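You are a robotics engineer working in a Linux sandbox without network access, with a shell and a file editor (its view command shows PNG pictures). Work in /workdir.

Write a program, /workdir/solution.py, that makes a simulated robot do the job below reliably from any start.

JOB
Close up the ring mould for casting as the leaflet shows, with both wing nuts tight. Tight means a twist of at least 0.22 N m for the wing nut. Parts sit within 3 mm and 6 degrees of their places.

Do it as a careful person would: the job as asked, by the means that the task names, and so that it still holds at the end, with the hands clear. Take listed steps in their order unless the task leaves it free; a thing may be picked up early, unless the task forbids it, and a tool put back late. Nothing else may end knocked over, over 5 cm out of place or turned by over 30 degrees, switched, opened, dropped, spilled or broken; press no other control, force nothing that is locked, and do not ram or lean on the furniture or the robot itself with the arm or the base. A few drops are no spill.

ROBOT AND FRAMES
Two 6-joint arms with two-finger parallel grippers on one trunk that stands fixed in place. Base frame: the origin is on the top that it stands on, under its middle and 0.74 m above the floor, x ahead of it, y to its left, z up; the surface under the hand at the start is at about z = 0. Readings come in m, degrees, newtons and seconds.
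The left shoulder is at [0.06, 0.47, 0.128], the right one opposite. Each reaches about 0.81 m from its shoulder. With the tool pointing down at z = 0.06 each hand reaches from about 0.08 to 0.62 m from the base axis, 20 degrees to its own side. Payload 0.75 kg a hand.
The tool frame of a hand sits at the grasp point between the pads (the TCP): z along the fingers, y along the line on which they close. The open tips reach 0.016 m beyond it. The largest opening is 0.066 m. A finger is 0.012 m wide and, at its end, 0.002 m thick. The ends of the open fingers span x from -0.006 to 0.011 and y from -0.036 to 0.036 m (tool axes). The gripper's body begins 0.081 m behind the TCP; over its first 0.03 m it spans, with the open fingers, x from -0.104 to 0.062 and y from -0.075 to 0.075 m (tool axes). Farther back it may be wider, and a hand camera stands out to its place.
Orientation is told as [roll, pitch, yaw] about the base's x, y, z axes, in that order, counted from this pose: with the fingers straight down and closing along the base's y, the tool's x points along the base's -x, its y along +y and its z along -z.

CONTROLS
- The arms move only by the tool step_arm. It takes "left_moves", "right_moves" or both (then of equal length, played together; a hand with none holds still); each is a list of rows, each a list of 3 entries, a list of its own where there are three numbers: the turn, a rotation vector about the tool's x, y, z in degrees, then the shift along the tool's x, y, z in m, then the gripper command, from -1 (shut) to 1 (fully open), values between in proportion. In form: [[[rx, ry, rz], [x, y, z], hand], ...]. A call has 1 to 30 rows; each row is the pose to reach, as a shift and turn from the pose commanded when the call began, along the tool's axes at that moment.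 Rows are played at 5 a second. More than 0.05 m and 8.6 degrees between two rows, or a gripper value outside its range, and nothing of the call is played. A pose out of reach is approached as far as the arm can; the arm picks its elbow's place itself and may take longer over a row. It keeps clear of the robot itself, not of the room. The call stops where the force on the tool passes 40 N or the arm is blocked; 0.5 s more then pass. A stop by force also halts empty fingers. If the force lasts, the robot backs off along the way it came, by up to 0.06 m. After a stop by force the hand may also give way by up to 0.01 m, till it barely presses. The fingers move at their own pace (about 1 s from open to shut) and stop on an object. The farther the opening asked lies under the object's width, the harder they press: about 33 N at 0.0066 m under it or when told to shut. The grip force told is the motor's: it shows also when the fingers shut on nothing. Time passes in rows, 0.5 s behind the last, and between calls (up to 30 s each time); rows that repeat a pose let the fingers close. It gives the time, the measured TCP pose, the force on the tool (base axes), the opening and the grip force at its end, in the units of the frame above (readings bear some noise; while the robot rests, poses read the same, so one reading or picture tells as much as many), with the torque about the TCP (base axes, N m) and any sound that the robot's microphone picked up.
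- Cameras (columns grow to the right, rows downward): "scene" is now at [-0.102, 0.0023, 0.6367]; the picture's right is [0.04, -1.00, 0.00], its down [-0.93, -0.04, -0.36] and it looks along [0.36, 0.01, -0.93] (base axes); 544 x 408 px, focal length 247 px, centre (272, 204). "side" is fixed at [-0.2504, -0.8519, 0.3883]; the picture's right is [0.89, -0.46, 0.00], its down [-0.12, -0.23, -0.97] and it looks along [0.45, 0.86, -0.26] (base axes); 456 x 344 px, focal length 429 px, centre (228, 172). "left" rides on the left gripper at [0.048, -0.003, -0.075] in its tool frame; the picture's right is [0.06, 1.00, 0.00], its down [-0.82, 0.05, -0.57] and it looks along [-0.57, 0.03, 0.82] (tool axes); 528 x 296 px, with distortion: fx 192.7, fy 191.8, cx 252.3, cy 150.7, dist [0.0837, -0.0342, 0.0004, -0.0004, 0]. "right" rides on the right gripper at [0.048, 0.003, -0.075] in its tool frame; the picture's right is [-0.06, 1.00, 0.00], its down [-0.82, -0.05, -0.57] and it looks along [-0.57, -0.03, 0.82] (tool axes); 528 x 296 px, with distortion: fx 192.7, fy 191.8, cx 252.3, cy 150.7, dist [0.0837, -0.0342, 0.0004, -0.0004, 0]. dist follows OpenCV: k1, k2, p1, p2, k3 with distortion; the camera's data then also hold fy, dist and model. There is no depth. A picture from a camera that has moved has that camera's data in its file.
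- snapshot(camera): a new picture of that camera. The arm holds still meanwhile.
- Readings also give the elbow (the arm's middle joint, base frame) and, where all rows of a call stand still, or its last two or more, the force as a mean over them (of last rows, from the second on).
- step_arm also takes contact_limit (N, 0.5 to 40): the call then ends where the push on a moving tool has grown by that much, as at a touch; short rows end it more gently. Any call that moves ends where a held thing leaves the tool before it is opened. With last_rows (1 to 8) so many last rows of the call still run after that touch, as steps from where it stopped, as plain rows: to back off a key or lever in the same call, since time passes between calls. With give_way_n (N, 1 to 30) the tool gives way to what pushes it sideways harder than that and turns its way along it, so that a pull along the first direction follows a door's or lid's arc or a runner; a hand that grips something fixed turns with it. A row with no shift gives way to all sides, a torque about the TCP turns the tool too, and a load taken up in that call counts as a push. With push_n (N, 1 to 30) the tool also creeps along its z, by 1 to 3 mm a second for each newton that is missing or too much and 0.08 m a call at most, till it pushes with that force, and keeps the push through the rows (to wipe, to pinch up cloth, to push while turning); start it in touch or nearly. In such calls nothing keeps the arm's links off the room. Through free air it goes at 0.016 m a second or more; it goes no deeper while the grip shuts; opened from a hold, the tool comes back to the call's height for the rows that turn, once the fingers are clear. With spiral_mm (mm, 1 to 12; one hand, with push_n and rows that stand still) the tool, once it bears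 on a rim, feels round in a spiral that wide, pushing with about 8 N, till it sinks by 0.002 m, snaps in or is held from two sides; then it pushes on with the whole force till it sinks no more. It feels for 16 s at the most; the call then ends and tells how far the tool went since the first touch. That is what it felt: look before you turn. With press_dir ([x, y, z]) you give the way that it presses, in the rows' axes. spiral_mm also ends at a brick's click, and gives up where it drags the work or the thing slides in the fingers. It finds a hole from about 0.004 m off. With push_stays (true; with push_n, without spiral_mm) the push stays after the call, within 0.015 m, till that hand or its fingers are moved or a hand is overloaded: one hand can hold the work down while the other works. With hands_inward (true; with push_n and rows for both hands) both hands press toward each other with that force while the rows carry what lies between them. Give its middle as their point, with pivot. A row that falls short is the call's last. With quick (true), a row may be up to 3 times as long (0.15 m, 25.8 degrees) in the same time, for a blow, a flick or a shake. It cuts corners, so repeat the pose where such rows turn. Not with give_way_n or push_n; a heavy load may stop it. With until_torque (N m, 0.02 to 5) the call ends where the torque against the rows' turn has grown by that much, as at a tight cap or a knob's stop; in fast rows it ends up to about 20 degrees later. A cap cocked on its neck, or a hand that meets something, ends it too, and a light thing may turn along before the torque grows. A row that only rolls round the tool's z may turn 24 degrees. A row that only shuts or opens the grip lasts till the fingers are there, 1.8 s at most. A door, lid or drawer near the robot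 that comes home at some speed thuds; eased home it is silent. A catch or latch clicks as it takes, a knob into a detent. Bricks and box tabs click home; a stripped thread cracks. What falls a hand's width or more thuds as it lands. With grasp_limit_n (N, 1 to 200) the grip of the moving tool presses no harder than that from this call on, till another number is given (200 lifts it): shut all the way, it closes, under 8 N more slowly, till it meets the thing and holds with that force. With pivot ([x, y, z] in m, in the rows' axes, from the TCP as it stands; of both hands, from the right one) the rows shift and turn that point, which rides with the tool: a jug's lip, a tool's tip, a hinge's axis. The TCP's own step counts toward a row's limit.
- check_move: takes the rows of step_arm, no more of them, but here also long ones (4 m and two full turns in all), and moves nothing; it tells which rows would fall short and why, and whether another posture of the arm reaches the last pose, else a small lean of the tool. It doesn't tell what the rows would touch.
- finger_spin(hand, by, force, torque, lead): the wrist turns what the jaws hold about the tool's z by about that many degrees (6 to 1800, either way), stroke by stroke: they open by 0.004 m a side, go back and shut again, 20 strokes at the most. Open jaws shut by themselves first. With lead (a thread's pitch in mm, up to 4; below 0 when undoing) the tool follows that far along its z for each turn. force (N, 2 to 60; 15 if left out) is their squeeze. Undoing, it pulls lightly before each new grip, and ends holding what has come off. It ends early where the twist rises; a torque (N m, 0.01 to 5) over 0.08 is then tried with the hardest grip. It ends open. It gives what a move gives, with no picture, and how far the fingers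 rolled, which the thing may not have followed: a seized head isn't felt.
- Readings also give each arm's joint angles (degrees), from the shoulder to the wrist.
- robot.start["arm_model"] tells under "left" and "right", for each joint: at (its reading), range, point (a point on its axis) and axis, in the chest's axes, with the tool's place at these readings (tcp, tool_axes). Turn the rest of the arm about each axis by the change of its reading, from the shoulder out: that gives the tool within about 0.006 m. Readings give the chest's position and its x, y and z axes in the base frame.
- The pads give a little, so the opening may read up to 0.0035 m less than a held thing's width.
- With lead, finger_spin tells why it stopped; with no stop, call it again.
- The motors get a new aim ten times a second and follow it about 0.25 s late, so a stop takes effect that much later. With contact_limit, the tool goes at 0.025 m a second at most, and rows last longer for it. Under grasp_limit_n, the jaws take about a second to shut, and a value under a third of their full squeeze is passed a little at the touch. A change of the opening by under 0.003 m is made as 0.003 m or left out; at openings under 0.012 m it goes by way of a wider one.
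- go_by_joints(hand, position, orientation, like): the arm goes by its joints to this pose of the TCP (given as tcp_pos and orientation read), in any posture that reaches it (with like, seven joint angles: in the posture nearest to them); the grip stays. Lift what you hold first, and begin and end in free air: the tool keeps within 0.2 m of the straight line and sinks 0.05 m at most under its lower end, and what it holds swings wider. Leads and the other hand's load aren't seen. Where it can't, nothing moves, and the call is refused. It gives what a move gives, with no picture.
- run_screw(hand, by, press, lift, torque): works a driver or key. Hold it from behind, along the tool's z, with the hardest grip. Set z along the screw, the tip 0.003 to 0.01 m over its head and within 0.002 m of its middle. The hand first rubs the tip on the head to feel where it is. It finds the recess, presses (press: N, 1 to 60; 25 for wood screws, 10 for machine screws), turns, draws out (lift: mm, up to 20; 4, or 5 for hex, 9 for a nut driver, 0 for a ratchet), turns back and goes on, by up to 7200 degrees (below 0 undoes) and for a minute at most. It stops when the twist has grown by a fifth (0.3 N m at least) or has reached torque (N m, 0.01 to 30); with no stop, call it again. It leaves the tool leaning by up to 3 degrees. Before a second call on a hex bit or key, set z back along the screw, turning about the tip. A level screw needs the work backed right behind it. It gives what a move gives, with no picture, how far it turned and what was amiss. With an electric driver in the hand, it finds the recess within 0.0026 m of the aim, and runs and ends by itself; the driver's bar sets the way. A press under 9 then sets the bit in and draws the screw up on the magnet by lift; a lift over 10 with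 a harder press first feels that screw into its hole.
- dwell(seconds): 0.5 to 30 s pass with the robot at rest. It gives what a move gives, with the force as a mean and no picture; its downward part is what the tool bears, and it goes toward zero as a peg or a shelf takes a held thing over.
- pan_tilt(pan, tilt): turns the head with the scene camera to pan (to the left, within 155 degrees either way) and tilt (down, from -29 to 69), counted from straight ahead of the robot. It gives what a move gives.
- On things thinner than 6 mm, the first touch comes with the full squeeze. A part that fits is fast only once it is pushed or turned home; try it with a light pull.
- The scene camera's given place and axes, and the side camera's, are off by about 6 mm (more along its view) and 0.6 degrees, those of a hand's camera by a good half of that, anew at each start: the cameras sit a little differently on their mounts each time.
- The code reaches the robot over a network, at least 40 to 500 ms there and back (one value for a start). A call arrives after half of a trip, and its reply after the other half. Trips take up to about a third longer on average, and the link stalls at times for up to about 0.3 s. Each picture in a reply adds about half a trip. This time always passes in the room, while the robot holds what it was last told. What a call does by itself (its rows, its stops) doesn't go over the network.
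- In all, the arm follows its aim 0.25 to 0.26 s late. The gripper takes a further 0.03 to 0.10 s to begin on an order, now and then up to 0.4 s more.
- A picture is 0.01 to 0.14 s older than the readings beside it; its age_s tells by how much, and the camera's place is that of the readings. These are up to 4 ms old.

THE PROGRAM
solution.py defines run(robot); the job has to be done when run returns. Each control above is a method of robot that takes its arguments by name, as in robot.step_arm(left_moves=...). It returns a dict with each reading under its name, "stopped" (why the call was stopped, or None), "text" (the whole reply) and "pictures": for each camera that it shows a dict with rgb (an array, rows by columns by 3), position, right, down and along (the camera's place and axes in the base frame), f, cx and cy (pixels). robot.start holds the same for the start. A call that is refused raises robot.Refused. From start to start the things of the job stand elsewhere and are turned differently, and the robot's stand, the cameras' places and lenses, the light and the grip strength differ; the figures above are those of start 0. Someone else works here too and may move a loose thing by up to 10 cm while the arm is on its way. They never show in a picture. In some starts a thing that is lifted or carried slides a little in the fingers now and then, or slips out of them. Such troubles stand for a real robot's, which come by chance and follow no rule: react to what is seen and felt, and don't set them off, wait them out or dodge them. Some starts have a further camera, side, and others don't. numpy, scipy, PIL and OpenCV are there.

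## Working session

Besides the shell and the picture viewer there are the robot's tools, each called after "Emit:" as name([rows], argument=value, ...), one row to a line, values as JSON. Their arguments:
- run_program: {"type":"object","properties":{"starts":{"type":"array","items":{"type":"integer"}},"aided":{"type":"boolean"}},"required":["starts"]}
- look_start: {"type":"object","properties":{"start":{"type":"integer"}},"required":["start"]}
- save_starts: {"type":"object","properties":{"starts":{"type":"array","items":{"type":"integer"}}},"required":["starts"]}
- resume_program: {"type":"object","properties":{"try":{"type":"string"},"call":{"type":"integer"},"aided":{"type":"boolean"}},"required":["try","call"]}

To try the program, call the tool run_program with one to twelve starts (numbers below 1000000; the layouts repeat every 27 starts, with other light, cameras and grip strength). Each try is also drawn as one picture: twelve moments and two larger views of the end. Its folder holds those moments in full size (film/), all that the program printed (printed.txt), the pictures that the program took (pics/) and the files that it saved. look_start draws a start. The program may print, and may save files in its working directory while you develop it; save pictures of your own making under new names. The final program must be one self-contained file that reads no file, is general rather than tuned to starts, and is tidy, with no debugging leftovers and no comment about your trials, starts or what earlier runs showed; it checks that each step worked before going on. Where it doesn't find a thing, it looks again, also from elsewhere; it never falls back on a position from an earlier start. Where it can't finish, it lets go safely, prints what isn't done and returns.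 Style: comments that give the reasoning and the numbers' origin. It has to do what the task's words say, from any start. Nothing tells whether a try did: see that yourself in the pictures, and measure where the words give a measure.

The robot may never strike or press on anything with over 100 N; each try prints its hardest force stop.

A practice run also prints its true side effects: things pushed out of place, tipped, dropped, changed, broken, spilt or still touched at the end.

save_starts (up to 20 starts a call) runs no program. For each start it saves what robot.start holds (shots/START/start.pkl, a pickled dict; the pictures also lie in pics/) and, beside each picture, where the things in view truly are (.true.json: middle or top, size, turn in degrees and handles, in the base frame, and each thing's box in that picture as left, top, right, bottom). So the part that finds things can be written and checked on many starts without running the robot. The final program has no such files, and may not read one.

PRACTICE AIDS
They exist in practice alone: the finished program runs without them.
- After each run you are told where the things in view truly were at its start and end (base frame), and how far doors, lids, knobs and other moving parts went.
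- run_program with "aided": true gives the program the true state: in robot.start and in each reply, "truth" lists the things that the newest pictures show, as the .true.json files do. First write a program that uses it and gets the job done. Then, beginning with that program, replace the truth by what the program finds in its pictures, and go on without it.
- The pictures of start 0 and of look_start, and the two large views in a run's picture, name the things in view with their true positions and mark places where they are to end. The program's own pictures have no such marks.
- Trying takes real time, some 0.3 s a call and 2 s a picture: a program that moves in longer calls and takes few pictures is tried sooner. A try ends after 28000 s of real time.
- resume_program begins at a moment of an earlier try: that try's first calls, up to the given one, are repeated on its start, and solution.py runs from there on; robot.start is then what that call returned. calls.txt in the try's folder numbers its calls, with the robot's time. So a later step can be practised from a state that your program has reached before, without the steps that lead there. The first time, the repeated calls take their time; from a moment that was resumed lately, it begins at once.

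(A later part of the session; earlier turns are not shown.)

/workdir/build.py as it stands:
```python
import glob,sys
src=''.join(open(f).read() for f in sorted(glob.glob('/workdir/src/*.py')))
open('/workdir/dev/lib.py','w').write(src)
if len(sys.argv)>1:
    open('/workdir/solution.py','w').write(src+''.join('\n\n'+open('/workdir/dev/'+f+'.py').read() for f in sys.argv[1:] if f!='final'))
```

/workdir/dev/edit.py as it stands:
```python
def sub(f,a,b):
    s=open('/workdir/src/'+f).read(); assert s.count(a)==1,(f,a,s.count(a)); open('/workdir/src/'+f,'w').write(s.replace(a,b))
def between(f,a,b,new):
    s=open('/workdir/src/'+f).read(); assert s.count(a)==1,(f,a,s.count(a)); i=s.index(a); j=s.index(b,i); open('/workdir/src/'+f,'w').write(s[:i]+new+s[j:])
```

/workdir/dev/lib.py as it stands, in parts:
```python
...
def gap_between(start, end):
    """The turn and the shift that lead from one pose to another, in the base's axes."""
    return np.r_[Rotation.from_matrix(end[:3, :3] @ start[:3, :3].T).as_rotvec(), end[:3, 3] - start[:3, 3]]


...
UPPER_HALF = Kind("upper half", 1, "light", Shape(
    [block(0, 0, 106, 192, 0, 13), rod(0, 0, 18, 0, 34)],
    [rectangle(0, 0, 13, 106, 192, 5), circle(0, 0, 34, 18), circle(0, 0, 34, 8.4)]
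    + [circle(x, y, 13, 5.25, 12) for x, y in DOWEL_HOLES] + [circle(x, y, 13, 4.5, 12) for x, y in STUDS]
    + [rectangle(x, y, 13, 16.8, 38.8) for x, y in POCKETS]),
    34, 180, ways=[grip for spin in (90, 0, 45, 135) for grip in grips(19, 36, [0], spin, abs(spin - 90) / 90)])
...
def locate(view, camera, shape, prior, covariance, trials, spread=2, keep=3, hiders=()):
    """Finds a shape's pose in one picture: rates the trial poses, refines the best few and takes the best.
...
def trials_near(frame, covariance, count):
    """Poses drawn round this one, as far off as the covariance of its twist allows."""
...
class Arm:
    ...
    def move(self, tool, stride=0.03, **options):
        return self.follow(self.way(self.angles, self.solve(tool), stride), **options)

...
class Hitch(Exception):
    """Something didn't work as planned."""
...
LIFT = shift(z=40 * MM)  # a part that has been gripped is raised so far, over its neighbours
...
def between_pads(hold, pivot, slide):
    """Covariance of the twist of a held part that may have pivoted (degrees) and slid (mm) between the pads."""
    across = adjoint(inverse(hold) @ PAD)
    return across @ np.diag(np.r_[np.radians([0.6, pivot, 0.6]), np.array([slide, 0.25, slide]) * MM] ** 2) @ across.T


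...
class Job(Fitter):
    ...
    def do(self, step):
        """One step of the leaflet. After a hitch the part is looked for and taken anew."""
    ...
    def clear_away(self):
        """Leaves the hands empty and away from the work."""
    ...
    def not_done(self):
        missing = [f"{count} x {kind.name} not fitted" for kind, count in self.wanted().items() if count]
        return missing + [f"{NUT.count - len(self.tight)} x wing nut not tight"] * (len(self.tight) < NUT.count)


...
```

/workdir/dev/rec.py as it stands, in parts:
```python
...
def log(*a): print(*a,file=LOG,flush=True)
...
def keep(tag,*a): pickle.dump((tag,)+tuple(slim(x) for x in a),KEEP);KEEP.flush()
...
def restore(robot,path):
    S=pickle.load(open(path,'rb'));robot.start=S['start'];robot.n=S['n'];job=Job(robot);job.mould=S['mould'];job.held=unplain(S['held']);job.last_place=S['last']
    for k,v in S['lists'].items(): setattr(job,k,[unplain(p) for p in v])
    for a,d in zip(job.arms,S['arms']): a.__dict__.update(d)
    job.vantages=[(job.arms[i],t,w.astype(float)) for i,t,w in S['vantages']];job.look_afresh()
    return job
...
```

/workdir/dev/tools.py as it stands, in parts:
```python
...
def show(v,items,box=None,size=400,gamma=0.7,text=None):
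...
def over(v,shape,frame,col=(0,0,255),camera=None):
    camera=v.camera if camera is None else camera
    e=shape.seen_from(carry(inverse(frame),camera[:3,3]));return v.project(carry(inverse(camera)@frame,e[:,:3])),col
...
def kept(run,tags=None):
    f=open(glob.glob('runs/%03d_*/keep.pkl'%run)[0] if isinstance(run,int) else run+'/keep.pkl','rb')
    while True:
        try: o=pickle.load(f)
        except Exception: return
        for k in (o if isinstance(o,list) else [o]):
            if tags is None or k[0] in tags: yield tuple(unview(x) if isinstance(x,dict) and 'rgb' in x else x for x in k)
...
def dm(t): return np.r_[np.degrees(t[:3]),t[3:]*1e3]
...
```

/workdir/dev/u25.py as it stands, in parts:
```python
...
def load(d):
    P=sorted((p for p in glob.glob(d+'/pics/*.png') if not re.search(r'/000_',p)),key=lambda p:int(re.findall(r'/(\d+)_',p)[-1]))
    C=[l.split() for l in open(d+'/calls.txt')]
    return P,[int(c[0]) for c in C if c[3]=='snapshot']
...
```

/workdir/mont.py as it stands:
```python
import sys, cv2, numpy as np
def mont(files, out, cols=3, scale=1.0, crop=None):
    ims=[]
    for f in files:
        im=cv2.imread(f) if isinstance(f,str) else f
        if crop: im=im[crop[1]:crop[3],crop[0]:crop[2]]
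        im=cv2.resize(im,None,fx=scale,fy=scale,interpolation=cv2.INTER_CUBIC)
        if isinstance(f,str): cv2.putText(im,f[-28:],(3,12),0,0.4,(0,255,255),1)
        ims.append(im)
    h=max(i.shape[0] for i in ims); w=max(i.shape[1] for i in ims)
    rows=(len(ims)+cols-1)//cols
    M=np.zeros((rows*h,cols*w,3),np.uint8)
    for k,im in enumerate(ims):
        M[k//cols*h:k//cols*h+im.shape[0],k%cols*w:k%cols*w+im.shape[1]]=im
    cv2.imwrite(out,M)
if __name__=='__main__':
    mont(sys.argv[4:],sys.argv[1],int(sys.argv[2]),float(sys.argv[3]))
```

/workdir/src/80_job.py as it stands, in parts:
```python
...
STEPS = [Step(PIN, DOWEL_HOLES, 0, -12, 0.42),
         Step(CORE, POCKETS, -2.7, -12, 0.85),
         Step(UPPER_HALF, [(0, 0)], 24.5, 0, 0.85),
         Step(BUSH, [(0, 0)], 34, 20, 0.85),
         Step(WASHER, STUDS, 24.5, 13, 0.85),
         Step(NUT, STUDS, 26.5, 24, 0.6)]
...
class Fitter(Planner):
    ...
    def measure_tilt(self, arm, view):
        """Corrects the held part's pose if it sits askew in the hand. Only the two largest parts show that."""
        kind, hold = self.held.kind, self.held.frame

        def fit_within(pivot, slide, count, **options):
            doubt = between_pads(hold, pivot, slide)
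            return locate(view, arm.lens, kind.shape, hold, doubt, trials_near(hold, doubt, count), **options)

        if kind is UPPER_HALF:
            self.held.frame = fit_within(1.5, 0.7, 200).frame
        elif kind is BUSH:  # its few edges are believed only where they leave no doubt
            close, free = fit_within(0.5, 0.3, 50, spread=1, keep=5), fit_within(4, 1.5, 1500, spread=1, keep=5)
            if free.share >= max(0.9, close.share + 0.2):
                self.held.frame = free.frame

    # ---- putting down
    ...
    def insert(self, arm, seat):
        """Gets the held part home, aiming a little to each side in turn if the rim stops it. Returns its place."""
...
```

```bash
cd /workdir; cat src/20_parts.py; cat dev/rec.py
```

```text
# ---------------------------------------------------------------- the parts
# Sizes in mm, measured from close pictures. A part's frame lies in the middle of its foot, z up.
# The mould's frame lies in the middle of the lower half's top face, y along its length.

MOULD_TOP = 24 * MM  # above the table
PLATE = 13 * MM  # the upper half's thickness
DOWEL_HOLES = [(37, 79), (-37, -79)]
POCKETS = [(x, y) for y in (35, -35) for x in (28, -28)]
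STUDS = [(0, 79), (0, -79)]

LOWER_HALF = Shape(
    [block(0, 0, 106, 192, -24, -3), block(0, 0, 30, 250, -24, -12)] + [rod(x, y, 4, 0, 24.5) for x, y in STUDS],
    [rectangle(0, 0, 0, 106, 192, 5)] + [circle(x, y, 0, 4.9, 16) for x, y in DOWEL_HOLES]
    + [rectangle(x, y, -2.7, 16.5, 38.4) for x, y in POCKETS])

PAD = shift(2 * MM, 0, 13.5 * MM)  # the spot on the finger tips that grips, in the tool's frame


class Grip(NamedTuple):
    tool: np.ndarray  # in the part's frame
    width: float
    cost: float
    seats: bool  # whether the part can be fitted in this grip, or only be moved on the table


def grips(height, width, leans, spin=0, cost=0.0, seats=True, deeper=0.0):
    """Grips across the part at this height (mm), the hand leaning about the line on which it closes."""
    return [Grip(hand_pose((0, 0, height * MM), spin, lean) @ shift(z=deeper * MM) @ inverse(PAD), width * MM,
                 cost + abs(lean) / 15, seats) for lean in leans]


def end_grips(length, spins=(90,)):
    """Grips from end to end of a part that has fallen over, for when it lies against a wall."""
    middle, tool = shift(z=length / 2 * MM), pose(axes=FINGERS_DOWN) @ inverse(PAD)
    return [Grip(middle @ turn(Z, spin) @ turn(X, way) @ tool, length * MM, 7, False)
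            for spin in spins for way in (90, -90)]


class Rest:
    """A way in which a thing lies on the table, and how it then looks.

    Flanks of metal mirror the mat; only what faces up shows its own colour. So `face` holds points
    on the thing as seen from above, and `surround` points just beside it and in its bore.
    """

    def __init__(self, shape, frame, period, bore):
        self.shape, self.frame = shape, frame
        solids = [solid.moved(frame) for solid in shape.solids]
        self.size = 2 * np.abs(skin(solids, 0.01)[:, :2]).max()
        cell = max(0.5 * MM, self.size / 90)
        points = skin(solids, 0.6 * cell)
        middle = int(self.size / 2 / cell) + 12
        tops = np.zeros((2 * middle + 1,) * 2)
        np.maximum.at(tops, tuple((np.round(points[:, :2] / cell).astype(int) + middle).T), points[:, 2] + 1e-6)
        spots = lattice(*[(np.arange(len(tops)) - middle) * cell] * 2)
        covered = (tops > 0) & (norm(spots, axis=1) >= bore * MM).reshape(tops.shape)
        outside, nearest = distance_transform_edt(~covered, return_indices=True)
        spots = np.c_[spots, tops[tuple(nearest)].ravel()]
        low = spots[:, 2] < 0.07  # what is higher may be seen against the wall
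        draw = np.random.default_rng(0).permutation
        self.face = draw(spots[low & (distance_transform_edt(covered).ravel() > 2.2)])[:90]
        self.surround = draw(spots[low & ((outside > 2.5) & (outside < 7)).ravel()])[:90]
        self.step = min(4 * cell, 0.01)  # of the search
        self.yaws = np.arange(0, period, 12 if self.size < 0.1 else 6) if period else [0]


def tipped(axis, middle, height, degrees=90):
    """The pose of a part that has fallen over about this axis, by its middle's height before and after (mm)."""
    return shift(z=height * MM) @ turn(axis, degrees) @ shift(z=-middle * MM)


class Kind:
    """A sort of thing: its shape and looks, the turns that leave it as it was, and the ways to grip it.

    `period` is the turn about z after which it looks the same (0 if it is round). `fallen` are its
    poses on its side, and `profile` the further edges that show then.
    """

    def __init__(self, name, count, tone, shape, height, period,
                 two_ended=False, bore=0, fallen=(), profile=(), ways=()):
        self.name, self.count, self.tone, self.shape, self.height = name, count, tone, shape, height * MM
        step = max(solid.half.max() for solid in shape.solids) / 4
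        self.skin = skin(shape.solids, step)
        shrunk = [Solid(s.frame, np.maximum(s.half - 3 * MM, 0.5 * MM), s.is_round) for s in shape.solids]
        self.pith = skin(shrunk, step)  # points well inside, where no other thing can be
        self.spins = np.array([turn(Z, angle) for angle in range(0, 360, period or 15)])
        upended = shift(z=self.height) @ turn(X, 180) @ self.spins
        self.likes = np.vstack([self.spins, upended]) if two_ended else self.spins
        self.rests = [Rest(shape, np.eye(4), period, bore)]
        on_its_side = Shape(shape.solids, [shape.edges, *profile], shape.flanked)
        self.rests += [Rest(on_its_side, frame, 180 if two_ended else 360, 0) for frame in fallen]
        self.grips = sorted(ways, key=lambda grip: grip.cost)


LEANS = (0, -15, 15, -25, 25, -33, 33, -40, 40, -48, 48, -55, 55)
ACROSS = (-60, 60, -70, 70, -90, 90)  # for a part on its side, to move it where it can be taken by its end
PIN = Kind("dowel pin", 2, "light",
           Shape([rod(0, 0, 5, 0.5, 31.5)], [circle(0, 0, z, 3.6, 20) for z in (0, 32)], [rod(0, 0, 5, 2, 30)]),
           32, 0, two_ended=True, fallen=[tipped(Y, 16, 5)],
           # A hand that leans far takes the pin higher up, or a finger's corner would meet the mould first.
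           ways=grips(18, 10, LEANS[:9]) + grips(23, 10, LEANS[9:])
           + grips(16, 10, ACROSS, seats=False) + end_grips(32))
CORE = Kind("slot core", 4, "warm",
            Shape([block(0, 0, 15, 37, 0.5, 28.5)], [rectangle(0, 0, z, 13.3, 35.2, 3) for z in (0, 29)],
                  [block(0, 0, 16, 38, 2, 27)]),
            29, 180, two_ended=True, fallen=[tipped(Y, 14.5, 8), tipped(X, 14.5, 19)],
            ways=grips(18, 16, LEANS, 90) + grips(18, 38, LEANS, 0, 1.5)
            + grips(14.5, 16, ACROSS, 90, seats=False) + grips(14.5, 38, ACROSS, seats=False)
            + end_grips(29, (90, 70, 110, 0, -20, 20)))
UPPER_HALF = Kind("upper half", 1, "light", Shape(
    [block(0, 0, 106, 192, 0, 13), rod(0, 0, 18, 0, 34)],
    [rectangle(0, 0, 13, 106, 192, 5), circle(0, 0, 34, 18), circle(0, 0, 34, 8.4)]
    + [circle(x, y, 13, 5.25, 12) for x, y in DOWEL_HOLES] + [circle(x, y, 13, 4.5, 12) for x, y in STUDS]
    + [rectangle(x, y, 13, 16.8, 38.8) for x, y in POCKETS]),
    34, 180, ways=[grip for spin in (90, 0, 45, 135) for grip in grips(19, 36, [0], spin, abs(spin - 90) / 90)])
BUSH = Kind("pouring bush", 1, "dark",
            Shape([rod(0, 0, 16, 13, 40), rod(0, 0, 8, 0, 13)],
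                  [circle(0, 0, z, r, n) for z, r, n in ((40, 16, 24), (40, 13.3, 24), (13, 16, 24), (0, 8, 12))],
                  [rod(0, 0, 16, 14, 40), rod(0, 0, 8, 0, 12)]),
            # It lies on its cup, or on the edges of both cup and spigot.
            40, 0, fallen=[tipped(Y, 20, 16), tipped(Y, 20, 17.3, 57)],
            ways=grips(26, 32, LEANS) + grips(26, 32, ACROSS, seats=False) + end_grips(40))
WASHER = Kind("washer", 2, "dark",
              Shape([rod(0, 0, 12, 0, 5)], [circle(0, 0, z, r, n) for z in (0, 5) for r, n in ((12.1, 24), (4.5, 12))]),
              5, 0, two_ended=True, bore=5, ways=grips(3, 24, LEANS))
# Each wing is a round lobe on a web; the upper rim of the lobe shines.
WINGS = [shift(side * 14.2 * MM, 0, 14.7 * MM) @ turn(X, 90) for side in (1, -1)]
# Gripped square to the wings, the hub reads 1.2 mm wider and rolls off by an eighth of a half turn.
# So the fingers take it where it is narrowest, and on the side where they drive the wings when tightening.
HUB_FLATS = -22.5
ON_A_WING = 18  # a nut that has fallen over rolls so far, till one wing touches the table
TURNING = Grip(hand_pose((0, 0, 5 * MM), HUB_FLATS) @ shift(-0.5 * MM, 0, -PAD[2, 3]), 16 * MM, 0, True)
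WING_SLOPES = np.array([[(9, 1.9, 1.5), (18.8, 1.9, 10.5)], [(6.3, 1.9, 10), (9, 1.9, 17.5)]]) * MM
NUT = Kind("wing nut", 2, "light",
           Shape([rod(0, 0, 8, 0, 11), block(0, 0, 26, 3.8, 5, 11)]
                 + [rod(0, 0, 6.3, -1.9, 1.9).moved(wing) for wing in WINGS],
                 [circle(0, 0, 11, 7.5), circle(0, 0, 11, 3.9, 12)]
                 + [carry_edges(wing, circle(0, 0, z, 6.3, 24)[3:10]) for wing in WINGS for z in (-1.9, 1.9)]),
           21, 180, bore=3.5, fallen=[tipped(X, 10.5, 8) @ turn(Z, roll) for roll in (-ON_A_WING, ON_A_WING)],
           profile=[line(*ends * [x, y, 1], 6) for x in (1, -1) for y in (1, -1) for ends in WING_SLOPES]
           + [circle(0, 0, 0, 7.5)],
           ways=[TURNING] + grips(5, 16, LEANS[1:], HUB_FLATS, 1, seats=False)
           + grips(5, 16, LEANS, -HUB_FLATS, 1, seats=False) + grips(14, 41, LEANS, 90, 3, seats=False)
           + [grip for roll in (-ON_A_WING, ON_A_WING)
              for grip in grips(14.7, 39, (-55, 55, *ACROSS), 90 + roll, 3, seats=False, deeper=3.5)])

# What has to stay where it is. The leaflet leans back on its stand.
HOLDER = Kind("dowel holder", 1, "warm", Shape([block(0, 0, 50, 170, 0, 16)], [rectangle(0, 0, 16, 50, 170)]), 16, 180)
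INGOT = Kind("ingot", 2, "light", Shape([block(0, 0, 46, 176, 0, 32)], [rectangle(0, 0, 32, 38, 166)]), 32, 180)
SHEET = shift(-0.072) @ turn(Y, -62) @ shift(0.149)
LEAFLET = Kind("leaflet", 1, "light",
               Shape([block(0, 0, 298, 420, -6, 0)], [rectangle(0, 0, 0, 298, 420, 12)]).moved(SHEET), 265, 360)
LEAFLET.rests[0].yaws = around(45, 3)  # it faces the robot

PARTS = [UPPER_HALF, CORE, BUSH, NUT, WASHER, PIN]  # the large ones first
OTHERS = [LEAFLET, HOLDER, INGOT]


class Thing:
    """Something that has been seen: its pose, which of its kind's rests that is, and how sure (0 to 1) it is."""

    def __init__(self, kind, frame, rest=None, mark=1.0):
        self.kind, self.frame, self.rest, self.mark = kind, frame, rest or kind.rests[0], mark

    @property
    def solids(self):
        return [solid.moved(self.frame) for solid in self.kind.shape.solids]

    @property
    def middle(self):
        return carry(self.frame, Z * self.kind.height / 2)

    @property
    def spot(self):
        """The frame on the table in which it has its rest."""
        return self.frame @ inverse(self.rest.frame)

    @property
    def lies_level(self):
        return angle_between(self.spot[:3, 2], Z) < 1

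    def is_much_like(self, other, reach=0.01):
        return other.rest is self.rest and norm(other.middle - self.middle) < reach

    def overlaps(self, other):
        if norm(self.middle - other.middle) > (self.rest.size + other.rest.size) * 0.7:
            return False
        return any(solid.distance(carry(a.frame, a.kind.pith)).min() < 0
                   for a, b in ((self, other), (other, self)) for solid in b.solids)


def at_rest(kind, frame):
    """The thing that lies on the table in this pose."""
    things = [Thing(kind, frame @ like, rest) for rest in kind.rests for like in kind.likes]
    return max(things, key=lambda thing: thing.spot[2, 2])


def solids_of(things):
    return [solid for thing in things for solid in thing.solids]
import pickle,time,traceback,os
np.set_printoptions(precision=2,suppress=True,linewidth=170)
KINDS={'dowel pin':PIN,'slot core':CORE,'upper mould half':UPPER_HALF,'pouring bush':BUSH,'thick washer':WASHER,'wing nut':NUT}
class Rec:
    """dev: records calls and replies"""
    def __init__(s,robot): s.r=robot;s.start=robot.start;s.Refused=robot.Refused;s.L=[];s.truth=robot.start.get('truth');s.n=0;s.t=0
    def __getattr__(s,n):
        def f(**k):
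            try: r=getattr(s.r,n)(**k)
            except s.Refused as e: s.L.append((n,k,str(e)));log('REFUSED',n,e);raise
            s.n+=1;s.t=r.get('t',s.t);s.L.append((n,k,{a:b for a,b in r.items() if a!='pictures'}));s.truth=r.get('truth',s.truth)
            if r.get('stopped'): log('STOPPED',n,r['stopped'])
            for key in r:
                if 'sound' in key or 'heard' in key: log('SOUND',key,r[key])
            return r
        return f
    def save(s): pickle.dump((dict(s.start),s.L),open('log.pkl','wb'))
LOG=open('log.txt','w');ROBOT=None
def log(*a): print(*a,file=LOG,flush=True)
def dm(t): return np.r_[np.degrees(t[:3]),t[3:]*1e3]
def err(arm,goal): return dm(gap_between(goal,arm.tool))
import gzip
KEEP=open('keep.pkl','wb')
def keep(tag,*a): pickle.dump((tag,)+tuple(slim(x) for x in a),KEEP);KEEP.flush()
def slim(x):
    if isinstance(x,View): return x.__dict__|{'_evidence':{},'rgb':x.rgb.astype(np.uint8),'blind':np.packbits(x.blind>0.5)}
    return x
def W(job):
    m=job.mould[:3,3];return pose([min((0.146,0.196),key=lambda x:abs(x-m[0])),min((-.05,0,.05),key=lambda x:abs(x-m[1])),MOULD_TOP])@inverse(job.mould)
def tr(job,kind,frame):
    """truth of the nearest such thing: offset of its middle from my estimate (mm), tilt"""
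    c=carry(W(job)@frame,Z*kind.height/2)
    T=[t for t in ROBOT.truth or [] if KINDS.get(t['name']) is kind]
    if not T: return 'T-'
    t=min(T,key=lambda t:norm(np.array(t['centre'])-c))
    return 'T%s tilt %s yaw %s'%(np.round((np.array(t['centre'])-c)*1e3,1),t['tilt'],t['yaw'])
def plain(t): return None if t is None else (t.kind.name,t.frame,t.kind.rests.index(t.rest),t.mark)
def unplain(p):
    if p is None: return None
    k={k.name:k for k in PARTS+OTHERS}[p[0]];return Thing(k,p[1],k.rests[p[2]],p[3])
def state(job):
    return dict(n=ROBOT.n,start=dict(job.robot.start),mould=job.mould,held=plain(job.held),last=job.last_place,
        lists={k:[plain(t) for t in getattr(job,k)] for k in('others','loose','fitted')},
        arms=[{k:(v.copy() if isinstance(v,np.ndarray) else list(v) if isinstance(v,list) else v) for k,v in a.__dict__.items() if k not in('robot','chain','reply')}|{'reply':{k:v for k,v in a.reply.items() if k!='pictures'}} for a in job.arms],
        vantages=[(job.arms.index(a),t,w.astype(np.float16)) for a,t,w in job.vantages])
def checkpoint(job,tag=''):
    log('CHECKPOINT',ROBOT.n,'t',ROBOT.t,tag);os.makedirs('cp',exist_ok=True);pickle.dump(state(job),open('cp/%d.pkl'%ROBOT.n,'wb'))
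def restore(robot,path):
    S=pickle.load(open(path,'rb'));robot.start=S['start'];robot.n=S['n'];job=Job(robot);job.mould=S['mould'];job.held=unplain(S['held']);job.last_place=S['last']
    for k,v in S['lists'].items(): setattr(job,k,[unplain(p) for p in v])
    for a,d in zip(job.arms,S['arms']): a.__dict__.update(d)
    job.vantages=[(job.arms[i],t,w.astype(float)) for i,t,w in S['vantages']];job.look_afresh()
    return job
def hook(cls,name,before=None,after=None):
    f=getattr(cls,name)
    def g(*a,**k):
        b=before(*a,**k) if before else None
        try: r=f(*a,**k)
        except Hitch as e:
            if not getattr(e,'told',0): log('HITCH in',name,':',e,'t',ROBOT.t,'call',ROBOT.n);e.told=1
            raise
        if after: after(r,b,*a,**k)
        return r
    setattr(cls,name,g)
real_run=run
def run(robot):
    global ROBOT
    r=ROBOT=Rec(robot);t0=time.time()
    try: main(r)
    except Exception: log(traceback.format_exc());print(traceback.format_exc()[-400:])
    finally:
        import resource;log('END t',r.t,'calls',r.n,'real',round(time.time()-t0),'cpu',round(time.process_time()),'MB',resource.getrusage(resource.RUSAGE_SELF).ru_maxrss//1024)
        r.save()
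```

```bash
cd /workdir; python3 build.py; cat > dev/x1.py <<'E'
from tools import *
ims=[]
for d in sorted(glob.glob('runs/03[4-9]*')+glob.glob('runs/04*')):
    if not os.path.exists(d+'/keep.pkl'): continue
    for _,view,lens,held,b,tool,T,M,_ in kept(d,['held']):
        if held[0]!='upper half': continue
        hold=held[1]
        doubt=between_pads(hold,1.5,.7)
        f=locate(view,lens,UPPER_HALF.shape,hold,doubt,trials_near(hold,doubt,200))
        doubt=between_pads(hold,15,2)
        g=locate(view,lens,UPPER_HALF.shape,hold,doubt,trials_near(hold,doubt,3000))
        t=[x for x in T or [] if x['name']=='upper mould half']
        print(d,'share %.2f mark %.2f'%(f.share,f.mark),dm(gap_between(hold,f.frame)),'| wide %.2f %.2f'%(g.share,g.mark),dm(gap_between(hold,g.frame)),t and t[0]['tilt'],flush=True)
        if f.share<0.6: ims.append(show(view,[over(view,UPPER_HALF.shape,f.frame,camera=lens),over(view,UPPER_HALF.shape,g.frame,(0,255,0),camera=lens)],'all',528,text=d))
if ims: cv2.imwrite('v/x1.png',np.vstack(ims[:5]))
E
python3 dev/x1.py
```

```text
runs/034_start25 share 0.99 mark 0.29 [-0.   -0.    0.    0.01 -0.   -0.01] | wide 0.99 0.29 [-0.    0.    0.    0.01 -0.   -0.01] 0
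runs/034_start25 share 0.85 mark 0.22 [ 0.   -0.    0.01  0.   -0.   -0.  ] | wide 0.86 0.22 [ 0.01 -0.    0.01  0.   -0.   -0.  ] 0
runs/035_start15 share 0.98 mark 0.36 [-0. -0. -0.  0.  0. -0.] | wide 0.98 0.36 [ 0. -0. -0.  0.  0. -0.] 1
runs/035_start15 share 0.75 mark 0.27 [ 0.01  0.   -0.   -0.    0.01 -0.  ] | wide 0.76 0.27 [ 0.01  0.    0.02 -0.01  0.01 -0.  ] 0
runs/035_start18 share 0.97 mark 0.31 [-0.    0.    0.    0.01  0.   -0.01] | wide 0.97 0.31 [-0.    0.    0.    0.01  0.   -0.01] 0
runs/035_start18 share 0.77 mark 0.24 [ 0.01  0.    0.    0.01  0.   -0.01] | wide 0.77 0.24 [ 0.01  0.    0.    0.01  0.   -0.01] 0
runs/035_start19 share 0.99 mark 0.27 [-0.01 -0.    0.    0.01 -0.   -0.01] | wide 0.99 0.27 [-0.01 -0.    0.    0.01 -0.   -0.01] 1
runs/035_start19 share 0.82 mark 0.20 [-0. -0. -0.  0.  0. -0.] | wide 0.82 0.20 [-0. -0. -0.  0.  0. -0.] 0
runs/035_start22 share 0.96 mark 0.28 [-0.  0.  0.  0. -0. -0.] | wide 0.96 0.28 [ 0.  0. -0.  0. -0. -0.] 0
runs/035_start22 share 0.81 mark 0.21 [-0.  0. -0.  0. -0. -0.] | wide 0.81 0.21 [-0.  0. -0.  0. -0. -0.] 0
runs/036_start26 share 0.94 mark 0.29 [-0.01 -0.   -0.   -0.   -0.    0.  ] | wide 0.94 0.29 [-0.01 -0.   -0.   -0.    0.    0.  ] 0
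runs/036_start26 share 0.97 mark 0.29 [-0.   -0.    0.   -0.    0.    0.01] | wide 0.97 0.29 [-0.   -0.   -0.   -0.    0.    0.01] 7
runs/036_start26 share 0.91 mark 0.30 [-0.   -0.   -0.   -0.01  0.    0.01] | wide 0.91 0.30 [-0.   -0.   -0.   -0.01  0.    0.01] 19
runs/036_start26 share 0.93 mark 0.30 [ 0.   -0.   -0.   -0.    0.    0.01] | wide 0.93 0.30 [-0.   -0.   -0.   -0.    0.    0.01] 7
runs/036_start26 share 0.97 mark 0.28 [-0.01 -0.   -0.01 -0.01  0.    0.01] | wide 0.97 0.28 [-0.01 -0.   -0.01 -0.01  0.01  0.01] 3
runs/036_start26 share 0.98 mark 0.33 [ 0.  0.  0. -0.  0.  0.] | wide 0.98 0.33 [ 0.  0.  0. -0.  0.  0.] 1
runs/037_start12 share 0.96 mark 0.30 [ 0.02  0.35 -0.06  0.39 -0.01  0.21] | wide 0.96 0.30 [ 0.02  0.35 -0.06  0.39 -0.01  0.21] 1
runs/037_start13 share 0.96 mark 0.26 [ 0.01  0.03 -0.13  0.29  0.02  0.53] | wide 0.96 0.26 [ 0.01  0.03 -0.13  0.29  0.02  0.54] 1
runs/037_start26 share 0.99 mark 0.29 [ 0.01 -0.57 -0.39 -0.49  0.03  0.3 ] | wide 0.99 0.29 [ 0.01 -0.57 -0.39 -0.5   0.03  0.31] 0
runs/037_start48 share 0.98 mark 0.27 [ 0.07  0.19  0.06 -0.17 -0.03  0.32] | wide 0.98 0.27 [ 0.07  0.19  0.06 -0.18 -0.03  0.33] 1
runs/037_start58 share 0.98 mark 0.28 [ 0.01  0.03 -0.03 -0.36 -0.02  0.41] | wide 0.98 0.28 [ 0.01  0.03 -0.03 -0.36 -0.02  0.41] 1
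runs/037_start61 share 0.96 mark 0.28 [ 0.11 -0.23 -0.03 -0.16 -0.03  0.27] | wide 0.96 0.28 [ 0.11 -0.23 -0.03 -0.16 -0.03  0.27] 0
runs/038_start1004 share 0.96 mark 0.26 [-0.11  0.05 -0.14  0.08  0.   -0.54] | wide 0.96 0.26 [-0.11  0.05 -0.14  0.08  0.   -0.54] []
runs/038_start1026 share 0.98 mark 0.31 [-0.28  0.02  0.04  0.57  0.09 -0.39] | wide 0.98 0.31 [-0.28  0.02  0.04  0.57  0.09 -0.4 ] 1
runs/038_start1027 share 0.97 mark 0.28 [ 0.08 -0.43 -0.03 -0.13 -0.04  0.02] | wide 0.97 0.28 [ 0.07 -0.43 -0.03 -0.13 -0.04  0.02] 0
runs/038_start1028 share 0.95 mark 0.26 [ 0.07 -0.13 -0.07  0.07 -0.05  0.43] | wide 0.95 0.26 [ 0.07 -0.13 -0.07  0.06 -0.05  0.44] 1
runs/038_start1032 share 0.99 mark 0.29 [-0.2   0.45 -0.8   0.13  0.1   0.  ] | wide 0.99 0.29 [-0.2   0.45 -0.8   0.13  0.1   0.  ] 1
runs/038_start1037 share 0.97 mark 0.27 [-0.02  0.21  0.05  0.28 -0.01  0.69] | wide 0.97 0.27 [-0.02  0.2   0.05  0.28 -0.01  0.7 ] 1
runs/039_start1029 share 0.97 mark 0.29 [-0.2  -0.43  0.01 -0.28  0.08  0.62] | wide 0.98 0.29 [-0.2  -0.43  0.01 -0.28  0.08  0.62] 0
runs/039_start1034 share 0.97 mark 0.29 [-0.07 -0.25 -0.05  0.32  0.    0.17] | wide 0.97 0.29 [-0.07 -0.26 -0.05  0.32  0.    0.17] 1
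runs/039_start1037 share 0.95 mark 0.27 [-0.02  0.25  0.02  0.27 -0.01  0.16] | wide 0.95 0.27 [-0.01  0.25  0.02  0.27 -0.01  0.16] 1
runs/039_start1043 share 1.00 mark 0.31 [-0.03 -0.3   0.05  0.18  0.01  0.12] | wide 1.00 0.31 [-0.03 -0.3   0.05  0.18  0.01  0.12] 1
runs/039_start1046 share 0.96 mark 0.33 [ 0.01 -0.27 -0.04 -0.15 -0.    0.13] | wide 0.96 0.33 [ 0.01 -0.27 -0.04 -0.15 -0.    0.13] 1
runs/039_start1049 share 0.97 mark 0.28 [-0.08 -5.08  0.11 -2.07 -0.02  0.78] | wide 0.97 0.28 [-0.08 -5.09  0.11 -2.08 -0.02  0.79] 4
runs/041_start1057 share 0.97 mark 0.27 [-0.03 -0.14  0.13 -0.33 -0.01  0.05] | wide 0.97 0.27 [-0.02 -0.14  0.13 -0.33 -0.01  0.06] 0
runs/041_start1064 share 0.99 mark 0.29 [-0.13 -0.01 -0.15 -0.16 -0.    0.3 ] | wide 0.99 0.29 [-0.13 -0.01 -0.15 -0.16 -0.    0.3 ] 1
runs/041_start1070 share 0.97 mark 0.29 [-0.13 -0.78 -0.09 -0.48  0.05 -0.94] | wide 0.97 0.29 [-0.13 -0.78 -0.09 -0.48  0.05 -0.94] 1
runs/041_start1073 share 0.97 mark 0.27 [ 0.07 -0.1  -0.02 -0.19 -0.11  0.29] | wide 0.97 0.27 [ 0.06 -0.1  -0.02 -0.19 -0.11  0.29] 1
runs/041_start1074 share 0.99 mark 0.28 [-0.05 -0.03  0.08  0.06  0.01  0.19] | wide 0.99 0.28 [-0.05 -0.03  0.08  0.06  0.01  0.19] 0
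runs/042_start1060 share 0.95 mark 0.30 [ 0.19 -0.21  0.07  0.03 -0.11  0.32] | wide 0.96 0.30 [ 0.19 -0.21  0.07  0.02 -0.11  0.32] 0
runs/042_start1080 share 0.97 mark 0.28 [-0.12  0.26  0.03  0.11  0.02  0.02] | wide 0.97 0.28 [-0.12  0.26  0.03  0.11  0.02  0.02] 1
runs/042_start1081 share 1.00 mark 0.29 [-0.03 -0.56  0.01 -0.21 -0.05  0.04] | wide 1.00 0.29 [-0.03 -0.56  0.02 -0.2  -0.05  0.04] 0
runs/042_start1082 share 0.97 mark 0.28 [-0.25 -0.48  0.05  0.02  0.08  0.44] | wide 0.95 0.28 [-0.26 -0.48  0.05  0.02  0.08  0.45] 1
runs/042_start1083 share 0.99 mark 0.27 [-0.08 -0.43  0.02 -0.2   0.02  0.42] | wide 0.99 0.27 [-0.08 -0.43  0.02 -0.2   0.02  0.42] 0
runs/042_start1087 share 0.98 mark 0.34 [ 0.03 -0.23 -0.08 -0.35 -0.02  0.25] | wide 0.98 0.34 [ 0.03 -0.23 -0.08 -0.35 -0.02  0.25] 1
runs/045_start2709 share 0.97 mark 0.28 [-0.02 -0.42 -0.    0.19 -0.02  0.23] | wide 0.97 0.28 [-0.02 -0.43 -0.    0.19 -0.02  0.23] 0
runs/045_start2724 share 0.97 mark 0.28 [-0.19  0.05 -0.22 -0.09  0.09 -0.93] | wide 0.97 0.28 [-0.2   0.05 -0.22 -0.09  0.09 -0.94] 1
runs/045_start2725 share 0.98 mark 0.30 [ 0.03 -0.03  0.01 -0.11 -0.05  0.35] | wide 0.98 0.30 [ 0.03 -0.03  0.01 -0.11 -0.05  0.35] 0
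runs/046_start1070 share 0.98 mark 0.28 [-0.01 -0.28  0.05 -0.07 -0.01  0.41] | wide 0.98 0.28 [-0.01 -0.28  0.06 -0.07 -0.01  0.41] 1
runs/046_start2724 share 0.96 mark 0.27 [-0.17  0.2  -0.14  0.37  0.01  0.25] | wide 0.96 0.27 [-0.17  0.2  -0.14  0.37  0.01  0.25] 0
runs/046_start3003 share 0.98 mark 0.29 [-0.21  0.17  0.09  0.4   0.07  0.13] | wide 0.98 0.29 [-0.21  0.17  0.09  0.4   0.07  0.13] 1
runs/046_start3011 share 0.18 mark -0.06 [-0.48 -0.98  0.89  1.44  0.15  1.29] | wide 0.23 -0.04 [ 1.03 -8.59  0.08 -4.41 -0.48  3.61] 26
runs/046_start3011 share 0.12 mark -0.11 [ 2.17  2.18  0.02  1.71 -0.61  1.39] | wide 0.20 -0.04 [-0.18 13.8  -1.1   5.67  0.2   2.58] 4
runs/046_start3011 share 0.98 mark 0.27 [ 0.07 -0.28 -0.02 -0.1  -0.06  0.05] | wide 0.98 0.27 [ 0.07 -0.28 -0.03 -0.1  -0.06  0.05] 0
```

View /workdir/v/x1.png

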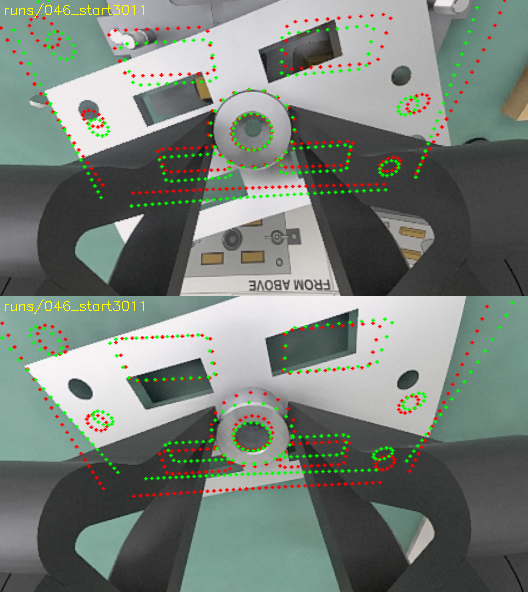

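```bash
cd /workdir; cat > dev/x2.py <<'E'
from tools import *
S,L=pickle.load(open('runs/046_start3011/log.pkl','rb'))
for i in range(296,325):
    n,k,r=L[i]
    if isinstance(r,str): print(i,n,r);continue
    rows=k.get('right_moves')
    print(i,n,rows and len(rows),rows and np.round(rows[-1][1],3),r.get('right_tcp_pos'),r.get('right_orientation'),r.get('right_contact_force'),r.get('right_grip_width'),r.get('right_joint angles'),'|',r['text'].split('\n')[0][:260])
E
python3 dev/x2.py; cat src/55_room.py
```

```text
296 step_arm 3 [0. 0. 0.] [0.2237, -0.3517, 0.0309] [1.7, -1.0, 0.3] [1.4, 0.5, 6.7] 0.0357 [35.1, -16.0, 0.0, 148.4, 1.2, 45.9, 33.9] | t: 588.4
297 snapshot None None None None None None None | taken
298 step_arm 8 [-0.    0.   -0.04] [0.2231, -0.3529, 0.0682] [1.5, -0.8, 0.4] [0.9, -0.2, -9.8] 0.0357 [34.9, -22.1, 0.0, 144.5, 1.0, 56.2, 33.9] | t: 591.1
299 step_arm 14 [ 0.03  0.36 -0.01] [0.2267, -0.0125, 0.096] [-0.3, -0.8, -3.5] [4.1, -21.1, 2.4] 0.0347 [70.4, 28.4, 0.0, 74.7, -0.9, 77.0, 74.0] | t: 594.6
300 go_by_joints None None [0.2269, -0.0128, 0.0959] [-0.3, -0.8, -3.4] [0.5, -0.9, -4.0] 0.0347 [70.3, 28.3, 0.0, 74.8, -0.9, 77.0, 73.9] | t: 595.6
301 step_arm 4 [ 0.04  0.02 -0.  ] [0.2286, -0.0129, 0.0936] [-0.1, -0.8, -3.6] [6.3, -11.5, -0.3] 0.0347 [70.1, 28.4, 0.0, 75.2, -0.8, 76.3, 73.9] | t: 597.1
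302 snapshot None None None None None None None | taken
303 step_arm 11 [-0.    0.    0.01] [0.2261, -0.0079, 0.0903] [0.7, 0.2, -4.9] [4.4, -13.5, -0.4] 0.0347 [70.0, 29.0, 0.0, 74.7, 0.5, 75.6, 74.8] | t: 600.5
304 step_arm 10 [-0.  0.  0.] [0.2277, -0.0076, 0.089] [0.7, 0.3, -4.3] [6.1, -12.8, 4.9] 0.0347 [69.9, 29.2, 0.0, 74.7, 0.6, 75.5, 74.0] | t: 603.3
305 step_arm 10 [ 0.   -0.    0.01] [0.2287, -0.0079, 0.087] [0.9, 0.3, -3.4] [4.7, -16.1, 7.4] 0.0347 [69.7, 29.3, 0.0, 75.0, 0.6, 75.0, 72.9] | t: 606.0
306 go_by_joints None None [0.229, -0.0083, 0.087] [0.8, 0.3, -3.3] [-0.1, 0.9, -2.7] 0.0347 [69.7, 29.2, 0.0, 75.1, 0.6, 75.0, 72.8] | t: 607.0
307 step_arm 11 [ 0.04  0.01 -0.02] [0.226, -0.0079, 0.0918] [0.3, 0.5, -4.6] [5.5, -7.6, -7.3] 0.0347 [70.0, 29.2, 0.0, 74.1, 0.7, 76.5, 74.4] | t: 609.9
308 step_arm 10 [-0.    0.    0.01] [0.2269, -0.0079, 0.0903] [0.6, 0.4, -4.1] [7.3, -5.5, 1.1] 0.0347 [69.9, 29.2, 0.0, 74.4, 0.6, 75.9, 73.8] | t: 612.6
309 step_arm 10 [-0.    0.    0.01] [0.2277, -0.0076, 0.0887] [0.8, 0.3, -3.6] [6.0, -11.9, 5.0] 0.0347 [69.9, 29.3, 0.0, 74.7, 0.5, 75.4, 73.3] | t: 615.3
310 step_arm 10 [-0.  0.  0.] [0.229, -0.0077, 0.0867] [0.9, 0.1, -2.9] [3.8, -14.9, 9.4] 0.0347 [69.7, 29.3, 0.0, 75.1, 0.5, 74.9, 72.4] | t: 618.0
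311 go_by_joints None None [0.2292, -0.0081, 0.0867] [0.9, 0.2, -2.8] [0.0, 0.3, -2.6] 0.0347 [69.7, 29.2, 0.0, 75.1, 0.5, 74.8, 72.3] | t: 619.1
312 step_arm 11 [ 0.04  0.01 -0.02] [0.2236, -0.0076, 0.094] [0.1, 0.7, -4.6] [3.7, -7.9, -6.0] 0.0347 [70.2, 29.2, 0.0, 73.7, 0.7, 77.2, 74.6] | t: 622.0
313 step_arm 9 [-0.   -0.    0.01] [0.2259, -0.0077, 0.0899] [0.6, 0.6, -3.9] [7.1, -6.8, 2.6] 0.0347 [69.9, 29.2, 0.0, 74.5, 0.8, 75.9, 73.6] | t: 624.5
314 step_arm 9 [-0.    0.    0.01] [0.228, -0.0075, 0.0886] [0.9, 0.4, -3.0] [5.9, -11.6, 6.6] 0.0347 [69.8, 29.2, 0.0, 74.8, 0.7, 75.2, 72.5] | t: 627.0
315 step_arm 10 [-0.  0.  0.] [0.229, -0.0072, 0.0874] [1.1, 0.2, -2.4] [4.7, -13.4, 9.2] 0.0347 [69.7, 29.2, 0.0, 75.0, 0.5, 74.8, 71.9] | t: 629.8
316 step_arm 2 [-0.   -0.    0.01] [0.2299, -0.0075, 0.086] [1.2, 0.1, -2.5] [3.6, -20.0, 11.2] 0.0347 [69.6, 29.2, 0.0, 75.3, 0.5, 74.4, 71.9] | t: 630.9
317 step_arm 12 [ 0.    0.   -0.03] [0.2256, -0.0075, 0.0914] [0.5, 0.6, -3.8] [3.8, -10.3, -6.3] 0.0347 [70.0, 29.2, 0.0, 74.2, 0.8, 76.2, 73.6] | t: 634.0
318 snapshot None None None None None None None | taken
319 step_arm 10 [ 0.   -0.    0.01] [0.2291, -0.0071, 0.0884] [1.2, 0.1, -3.2] [7.3, -6.9, 3.1] 0.0347 [69.7, 29.2, 0.0, 74.8, 0.5, 74.9, 72.8] | t: 637.2
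320 step_arm 10 [-0.   -0.    0.01] [0.2305, -0.0064, 0.0879] [1.3, 0.0, -2.5] [4.0, -16.7, 4.0] 0.0347 [69.6, 29.2, 0.0, 74.9, 0.5, 74.7, 72.0] | t: 640.0
321 step_arm 11 [ 0. -0.  0.] [0.2317, -0.0066, 0.0869] [1.5, -0.1, -2.2] [5.5, -10.8, 9.2] 0.0347 [69.5, 29.2, 0.0, 75.1, 0.4, 74.2, 71.6] | t: 642.9
322 go_by_joints None None [0.2318, -0.0071, 0.0868] [1.5, -0.1, -2.3] [0.4, -0.1, -3.5] 0.0347 [69.5, 29.1, 0.0, 75.2, 0.4, 74.2, 71.6] | t: 644.0
323 step_arm 11 [ 0.04  0.01 -0.02] [0.2263, -0.0076, 0.0916] [0.4, 0.4, -5.0] [7.7, -3.3, -7.0] 0.0347 [70.0, 29.2, 0.0, 74.3, 0.5, 76.2, 74.8] | t: 646.9
324 step_arm 10 [-0.   -0.    0.01] [0.227, -0.0078, 0.0897] [0.6, 0.3, -4.5] [9.0, -2.9, -1.6] 0.0347 [69.9, 29.1, 0.0, 74.7, 0.5, 75.7, 74.3] | t: 649.6


# ---------------------------------------------------------------- room to move

# The robot's own fixed parts, measured from the hands' pictures: the head's post, and the arms' feet.
POST = [rod(0, 0, 50, 0, 40), block(0, 0, 74, 74, 40, 53), rod(0, 0, 33, 53, 102),
        rod(0, 0, 18, 0, 450).moved(shift(-0.003, 0, 0.1) @ turn(Y, -20))]
FEET = [solid for y in (470, -470)
        for solid in (rod(60, y, 102, 0, 12), rod(60, y, 72, 0, 150), block(-60, y, 100, 104, 0, 70))]
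# The robot's own guard against meeting itself keeps the hand 15 to 35 mm from the feet, and 10 mm from the post.
GUARDED = ([solid for y in (470, -470) for solid in (rod(60, y, 115, 0, 85), rod(60, y, 85, 0, 165))]
           + [Solid(solid.frame, solid.half + 8 * MM, True) for solid in POST[2:]])

# The hand behind the fingers, in the tool's frame: rail, small camera, motor, big camera housing, wrist.
HAND_BODY = [block(-1, 0, 52, 156, -106, -62), block(42, 0, 36, 22, -92, -70), block(-8, 0, 62, 52, -140, -106),
             block(-80, 0, 70, 52, -148, -100), block(0, 0, 64, 64, -230, -140)]


def arm_solids(arm, with_hand):
    """The upper arm and the forearm as they stand now, and if asked for the hand."""
    _, shoulder, elbow, _, wrist, _, tool = arm.links(arm.angles)
    solids = [limb(shoulder[:3, 3], elbow[:3, 3], 0.05), limb(elbow[:3, 3], wrist[:3, 3], 0.05)]
    if with_hand:
        solids += [solid.moved(tool) for solid in HAND_BODY + [block(-2, 0, 50, 130, -62, 17)]]
    return solids


BODY_SKIN = skin(HAND_BODY, 0.02)


def hand_points(opening):
    """Points on the hand, in the tool's frame. Each finger is a wedge that grows from its tip to its root."""
    points = []
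    for back in (0, 3, 6, 10, 14, 19, 25, 32, 40, 50, 62, 74):
        grown = min(back, 62)
        for x in np.linspace(-2 - 0.36 * grown, 7 + 0.22 * grown, 3 + grown // 20):
            points += [(x, y, 16 - back) for y in (0.1 * grown, 1.5 + 0.43 * grown)]
    return np.vstack([*both_fingers(np.array(points), opening), BODY_SKIN])


def clearance(tools, points, solids, enough=0.03):
    """For each tool pose, how near the points that ride with it come to the solids."""
    clouds = points @ tools[:, :3, :3].transpose(0, 2, 1) + tools[:, None, :3, 3]
    low, high = clouds.min(1), clouds.max(1)
    gaps = np.full(len(tools), enough)
    for solid in solids:
        middle, reach = solid.frame[:3, 3], np.abs(solid.frame[:3, :3]) @ solid.half + enough
        near = ((low < middle + reach) & (high > middle - reach)).all(1)
        if near.any():
            gaps[near] = np.minimum(gaps[near], solid.distance(clouds[near]).min(1))
    return gaps


def lowest(tools, points):
    """For each tool pose, the height of the lowest point."""
    return (tools[:, 2, :3] @ points.T).min(1) + tools[:, 2, 3]


def route(arm, begin, goal, points, solids):
    """Joint angles that lead from those at the beginning through free air to the goal, or None.

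    The direct way comes first; then ways that draw the hand up and toward its shoulder at either end,
    then ways that bow out in front of the head's post.
    Ways by the joints come last: they swing wider, but can't take a joint to its limit.
    """
    def drawn_in(tool, inward, up):
        out = (tool[:3, 3] - arm.chain.shoulder) * [1, 1, 0]
        return shift(*(up * Z - out / norm(out) * min(inward, max(norm(out) - 0.25, 0)))) @ tool

    start, solids = arm.links(begin)[-1], solids + GUARDED
    ends, midway = np.array([start, goal]), arm.links((begin + arm.solve(goal)) / 2)[-1]
    # 15 mm cover what the joints trail on the way; an end that has less sets the measure.
    wanted = min(0.015, clearance(ends, points, solids).min() - 2 * MM, lowest(ends, points).min() - 2 * MM)
    detours = [(0, 0), (0, 0.025), (0.03, 0.05), (0.09, 0.03), (0, 0.12), (0.09, 0.08), (0.18, 0.08), (0.28, 0.12)]
    ways = [[drawn_in(tool, *detour) for tool, detour in zip(ends, pair) if any(detour)]
            for pair in sorted(itertools.product(detours, repeat=2), key=np.sum)]
    ways += [[drawn_in(start, 0, up), pose((ahead, 0, 0.13), midway[:3, :3]), drawn_in(goal, 0, up)]
             for up in (0.05, 0.1) for ahead in (0.18, 0.25)]
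    for by_joints, stops in itertools.product((False, True), ways):
        knots = [begin, *arm.solve(np.array(stops + [goal]))]
        if arm.chain.room(np.array(knots[1:])).min() < 1:
            continue
        path = np.vstack([arm.way(a, b, 0.012, by_joints) for a, b in zip(knots, knots[1:])])
        tools = np.array([arm.links(angles)[-1] for angles in path])
        if (arm.chain.room(path).min() > min(1, arm.chain.room(begin) - 1)
                and min(clearance(tools, points, solids).min(), lowest(tools, points).min()) > wanted):
            return np.vstack([arm.way(a, b, 0.03, by_joints) for a, b in zip(knots, knots[1:])])
    return None


def comfort(arm, tools, backs, opening, solids):
    """How good each tool pose is to work at, with the way to it from a pose farther back; -inf if it won't do."""
    points = hand_points(opening)
    # The tips may just touch the table, but not where one leads: the other would never get to the part.
    slant = np.abs(tools[:, 2, 1])
    usable = (lowest(tools, points) > (10 * slant - 0.8) * MM) & (lowest(tools, BODY_SKIN) > 8 * MM)
    room = np.minimum(arm.chain.room(arm.solve(tools)), arm.chain.room(arm.solve(backs)))
    usable &= room > 4
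    marks = np.full(len(tools), -np.inf)
    if usable.any():
        tools, backs = tools[usable], backs[usable]
        stages = [tools * (1 - part) + backs * part for part in (0, 0.3, 0.65, 1)]
        gap = np.min([clearance(stage, points, solids) for stage in stages], 0) / MM
        body_gap = np.min([clearance(stage, BODY_SKIN, solids) for stage in stages[::3]], 0) / MM
        marks[usable] = np.where((gap > 1) & (body_gap > 4), -12 / np.maximum(gap, 1) - 40 / np.maximum(body_gap, 1)
                                 - 15 / np.minimum(room[usable], 30) - 10 * slant[usable], -np.inf)
    return marks


def rolled_to(arm, tool, degrees):
    """The tool's pose, rolled about its own z till the last joint stands at this angle."""
    return tool @ turn(Z, degrees - np.degrees(arm.solve(tool)[5]))
```

```bash
cd /workdir; grep -l "restore(" dev/*.py; for f in $(grep -l "restore(" dev/*.py | grep -v rec.py | tail -2); do echo "## $f"; cat $f; done; ls runs/046_start3011 runs/046_start3011/cp; sed -n 286,292p runs/046_start3011/calls.txt | cut -c1-200
```

```text
dev/n1.py
dev/n2.py
dev/n3.py
dev/n4.py
dev/n7.py
dev/n8.py
dev/n9.py
dev/rec.py
## dev/n8.py
def main(robot):
    job=restore(robot,'/workdir/runs/035_start26/cp/271.pkl')
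    for a in job.arms: a.take_aim()
    step=STEP_OF[UPPER_HALF]
    for x,y,yaw in ((0.147,-0.137,4),(0.15,-0.05,20),(0.22,-0.1,50),(0.16,0.03,10),(0.1,-0.22,90)):
        log('=== DROP AT',x,y,yaw)
        for _ in range(4):
            try:
                job.survey(UPPER_HALF);plan=job.choose(UPPER_HALF,job.open_seats(step));job.pick(plan);arm=plan.arm
                job.measure_hold(arm,arm.look())
                goals=np.array([shift(x,y,0.062)@turn(Z,yaw+s)@inverse(job.held.frame) for s in(0,180)])
                job.go(arm,goals[arm.chain.room(arm.solve(goals)).argmax()]);arm.set_opening(0.06);arm.set_opening(0.06);job.held=None;job.last_place=arm.tool[:3,3]+[0.03,0.04,0]
                arm.move(shift(z=0.04)@arm.tool);job.failed=[];job.refuted=[]
                break
            except Hitch as h: log('trouble',h)
    for step in STEPS[2:]: job.do(step)
    job.clear_away();print(job.not_done())
## dev/n9.py
def main(robot):
    job=restore(robot,'/workdir/runs/039_start1046/cp/252.pkl')
    for a in job.arms: a.take_aim()
    for step in STEPS[3:4]: job.do(step)
    job.clear_away();print(job.not_done())
runs/046_start3011:
calls.txt
cp
film
film.png
keep.pkl
log.pkl
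log.txt
pics
printed.txt
solution.py

runs/046_start3011/cp:
118.pkl
152.pkl
186.pkl
213.pkl
242.pkl
274.pkl
289.pkl
412.pkl
449.pkl
479.pkl
512.pkl
556.pkl
585.pkl
621.pkl
693.pkl
85.pkl
286 561.9 s go_by_joints
287 563.2 s step_arm
288 567.9 s step_arm
289 568.1 s snapshot
290 578.1 s step_arm
291 578.4 s snapshot
292 581.6 s step_arm
```

```bash
cd /workdir; python3 - <<'E'
import sys;sys.path.insert(0,'dev')
from edit import *
sub('80_job.py','''        if kind is UPPER_HALF:
            self.held.frame = fit_within(1.5, 0.7, 200).frame
''','''        if kind is UPPER_HALF:
            fit = fit_within(1.5, 0.7, 200)
            if fit.share < 0.5:  # its low edge may then hang among the cores, so it is lifted clear first
                arm.move(LIFT @ arm.tool, 0.01, free=False)
                raise Hitch("the upper half has swung round in the fingers")
            self.held.frame = fit.frame
''')
E
cat > dev/n10.py <<'E'
def main(robot):
    job=restore(robot,'/workdir/runs/046_start3011/cp/289.pkl')
    job.carrier=None
    for step in STEPS[2:4]: job.do(step)
    job.clear_away();print(job.not_done())
E
grep -v "^def main" dev/hooks.py > /dev/null; python3 build.py rec hooks n10
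```

```text
(no output)
```

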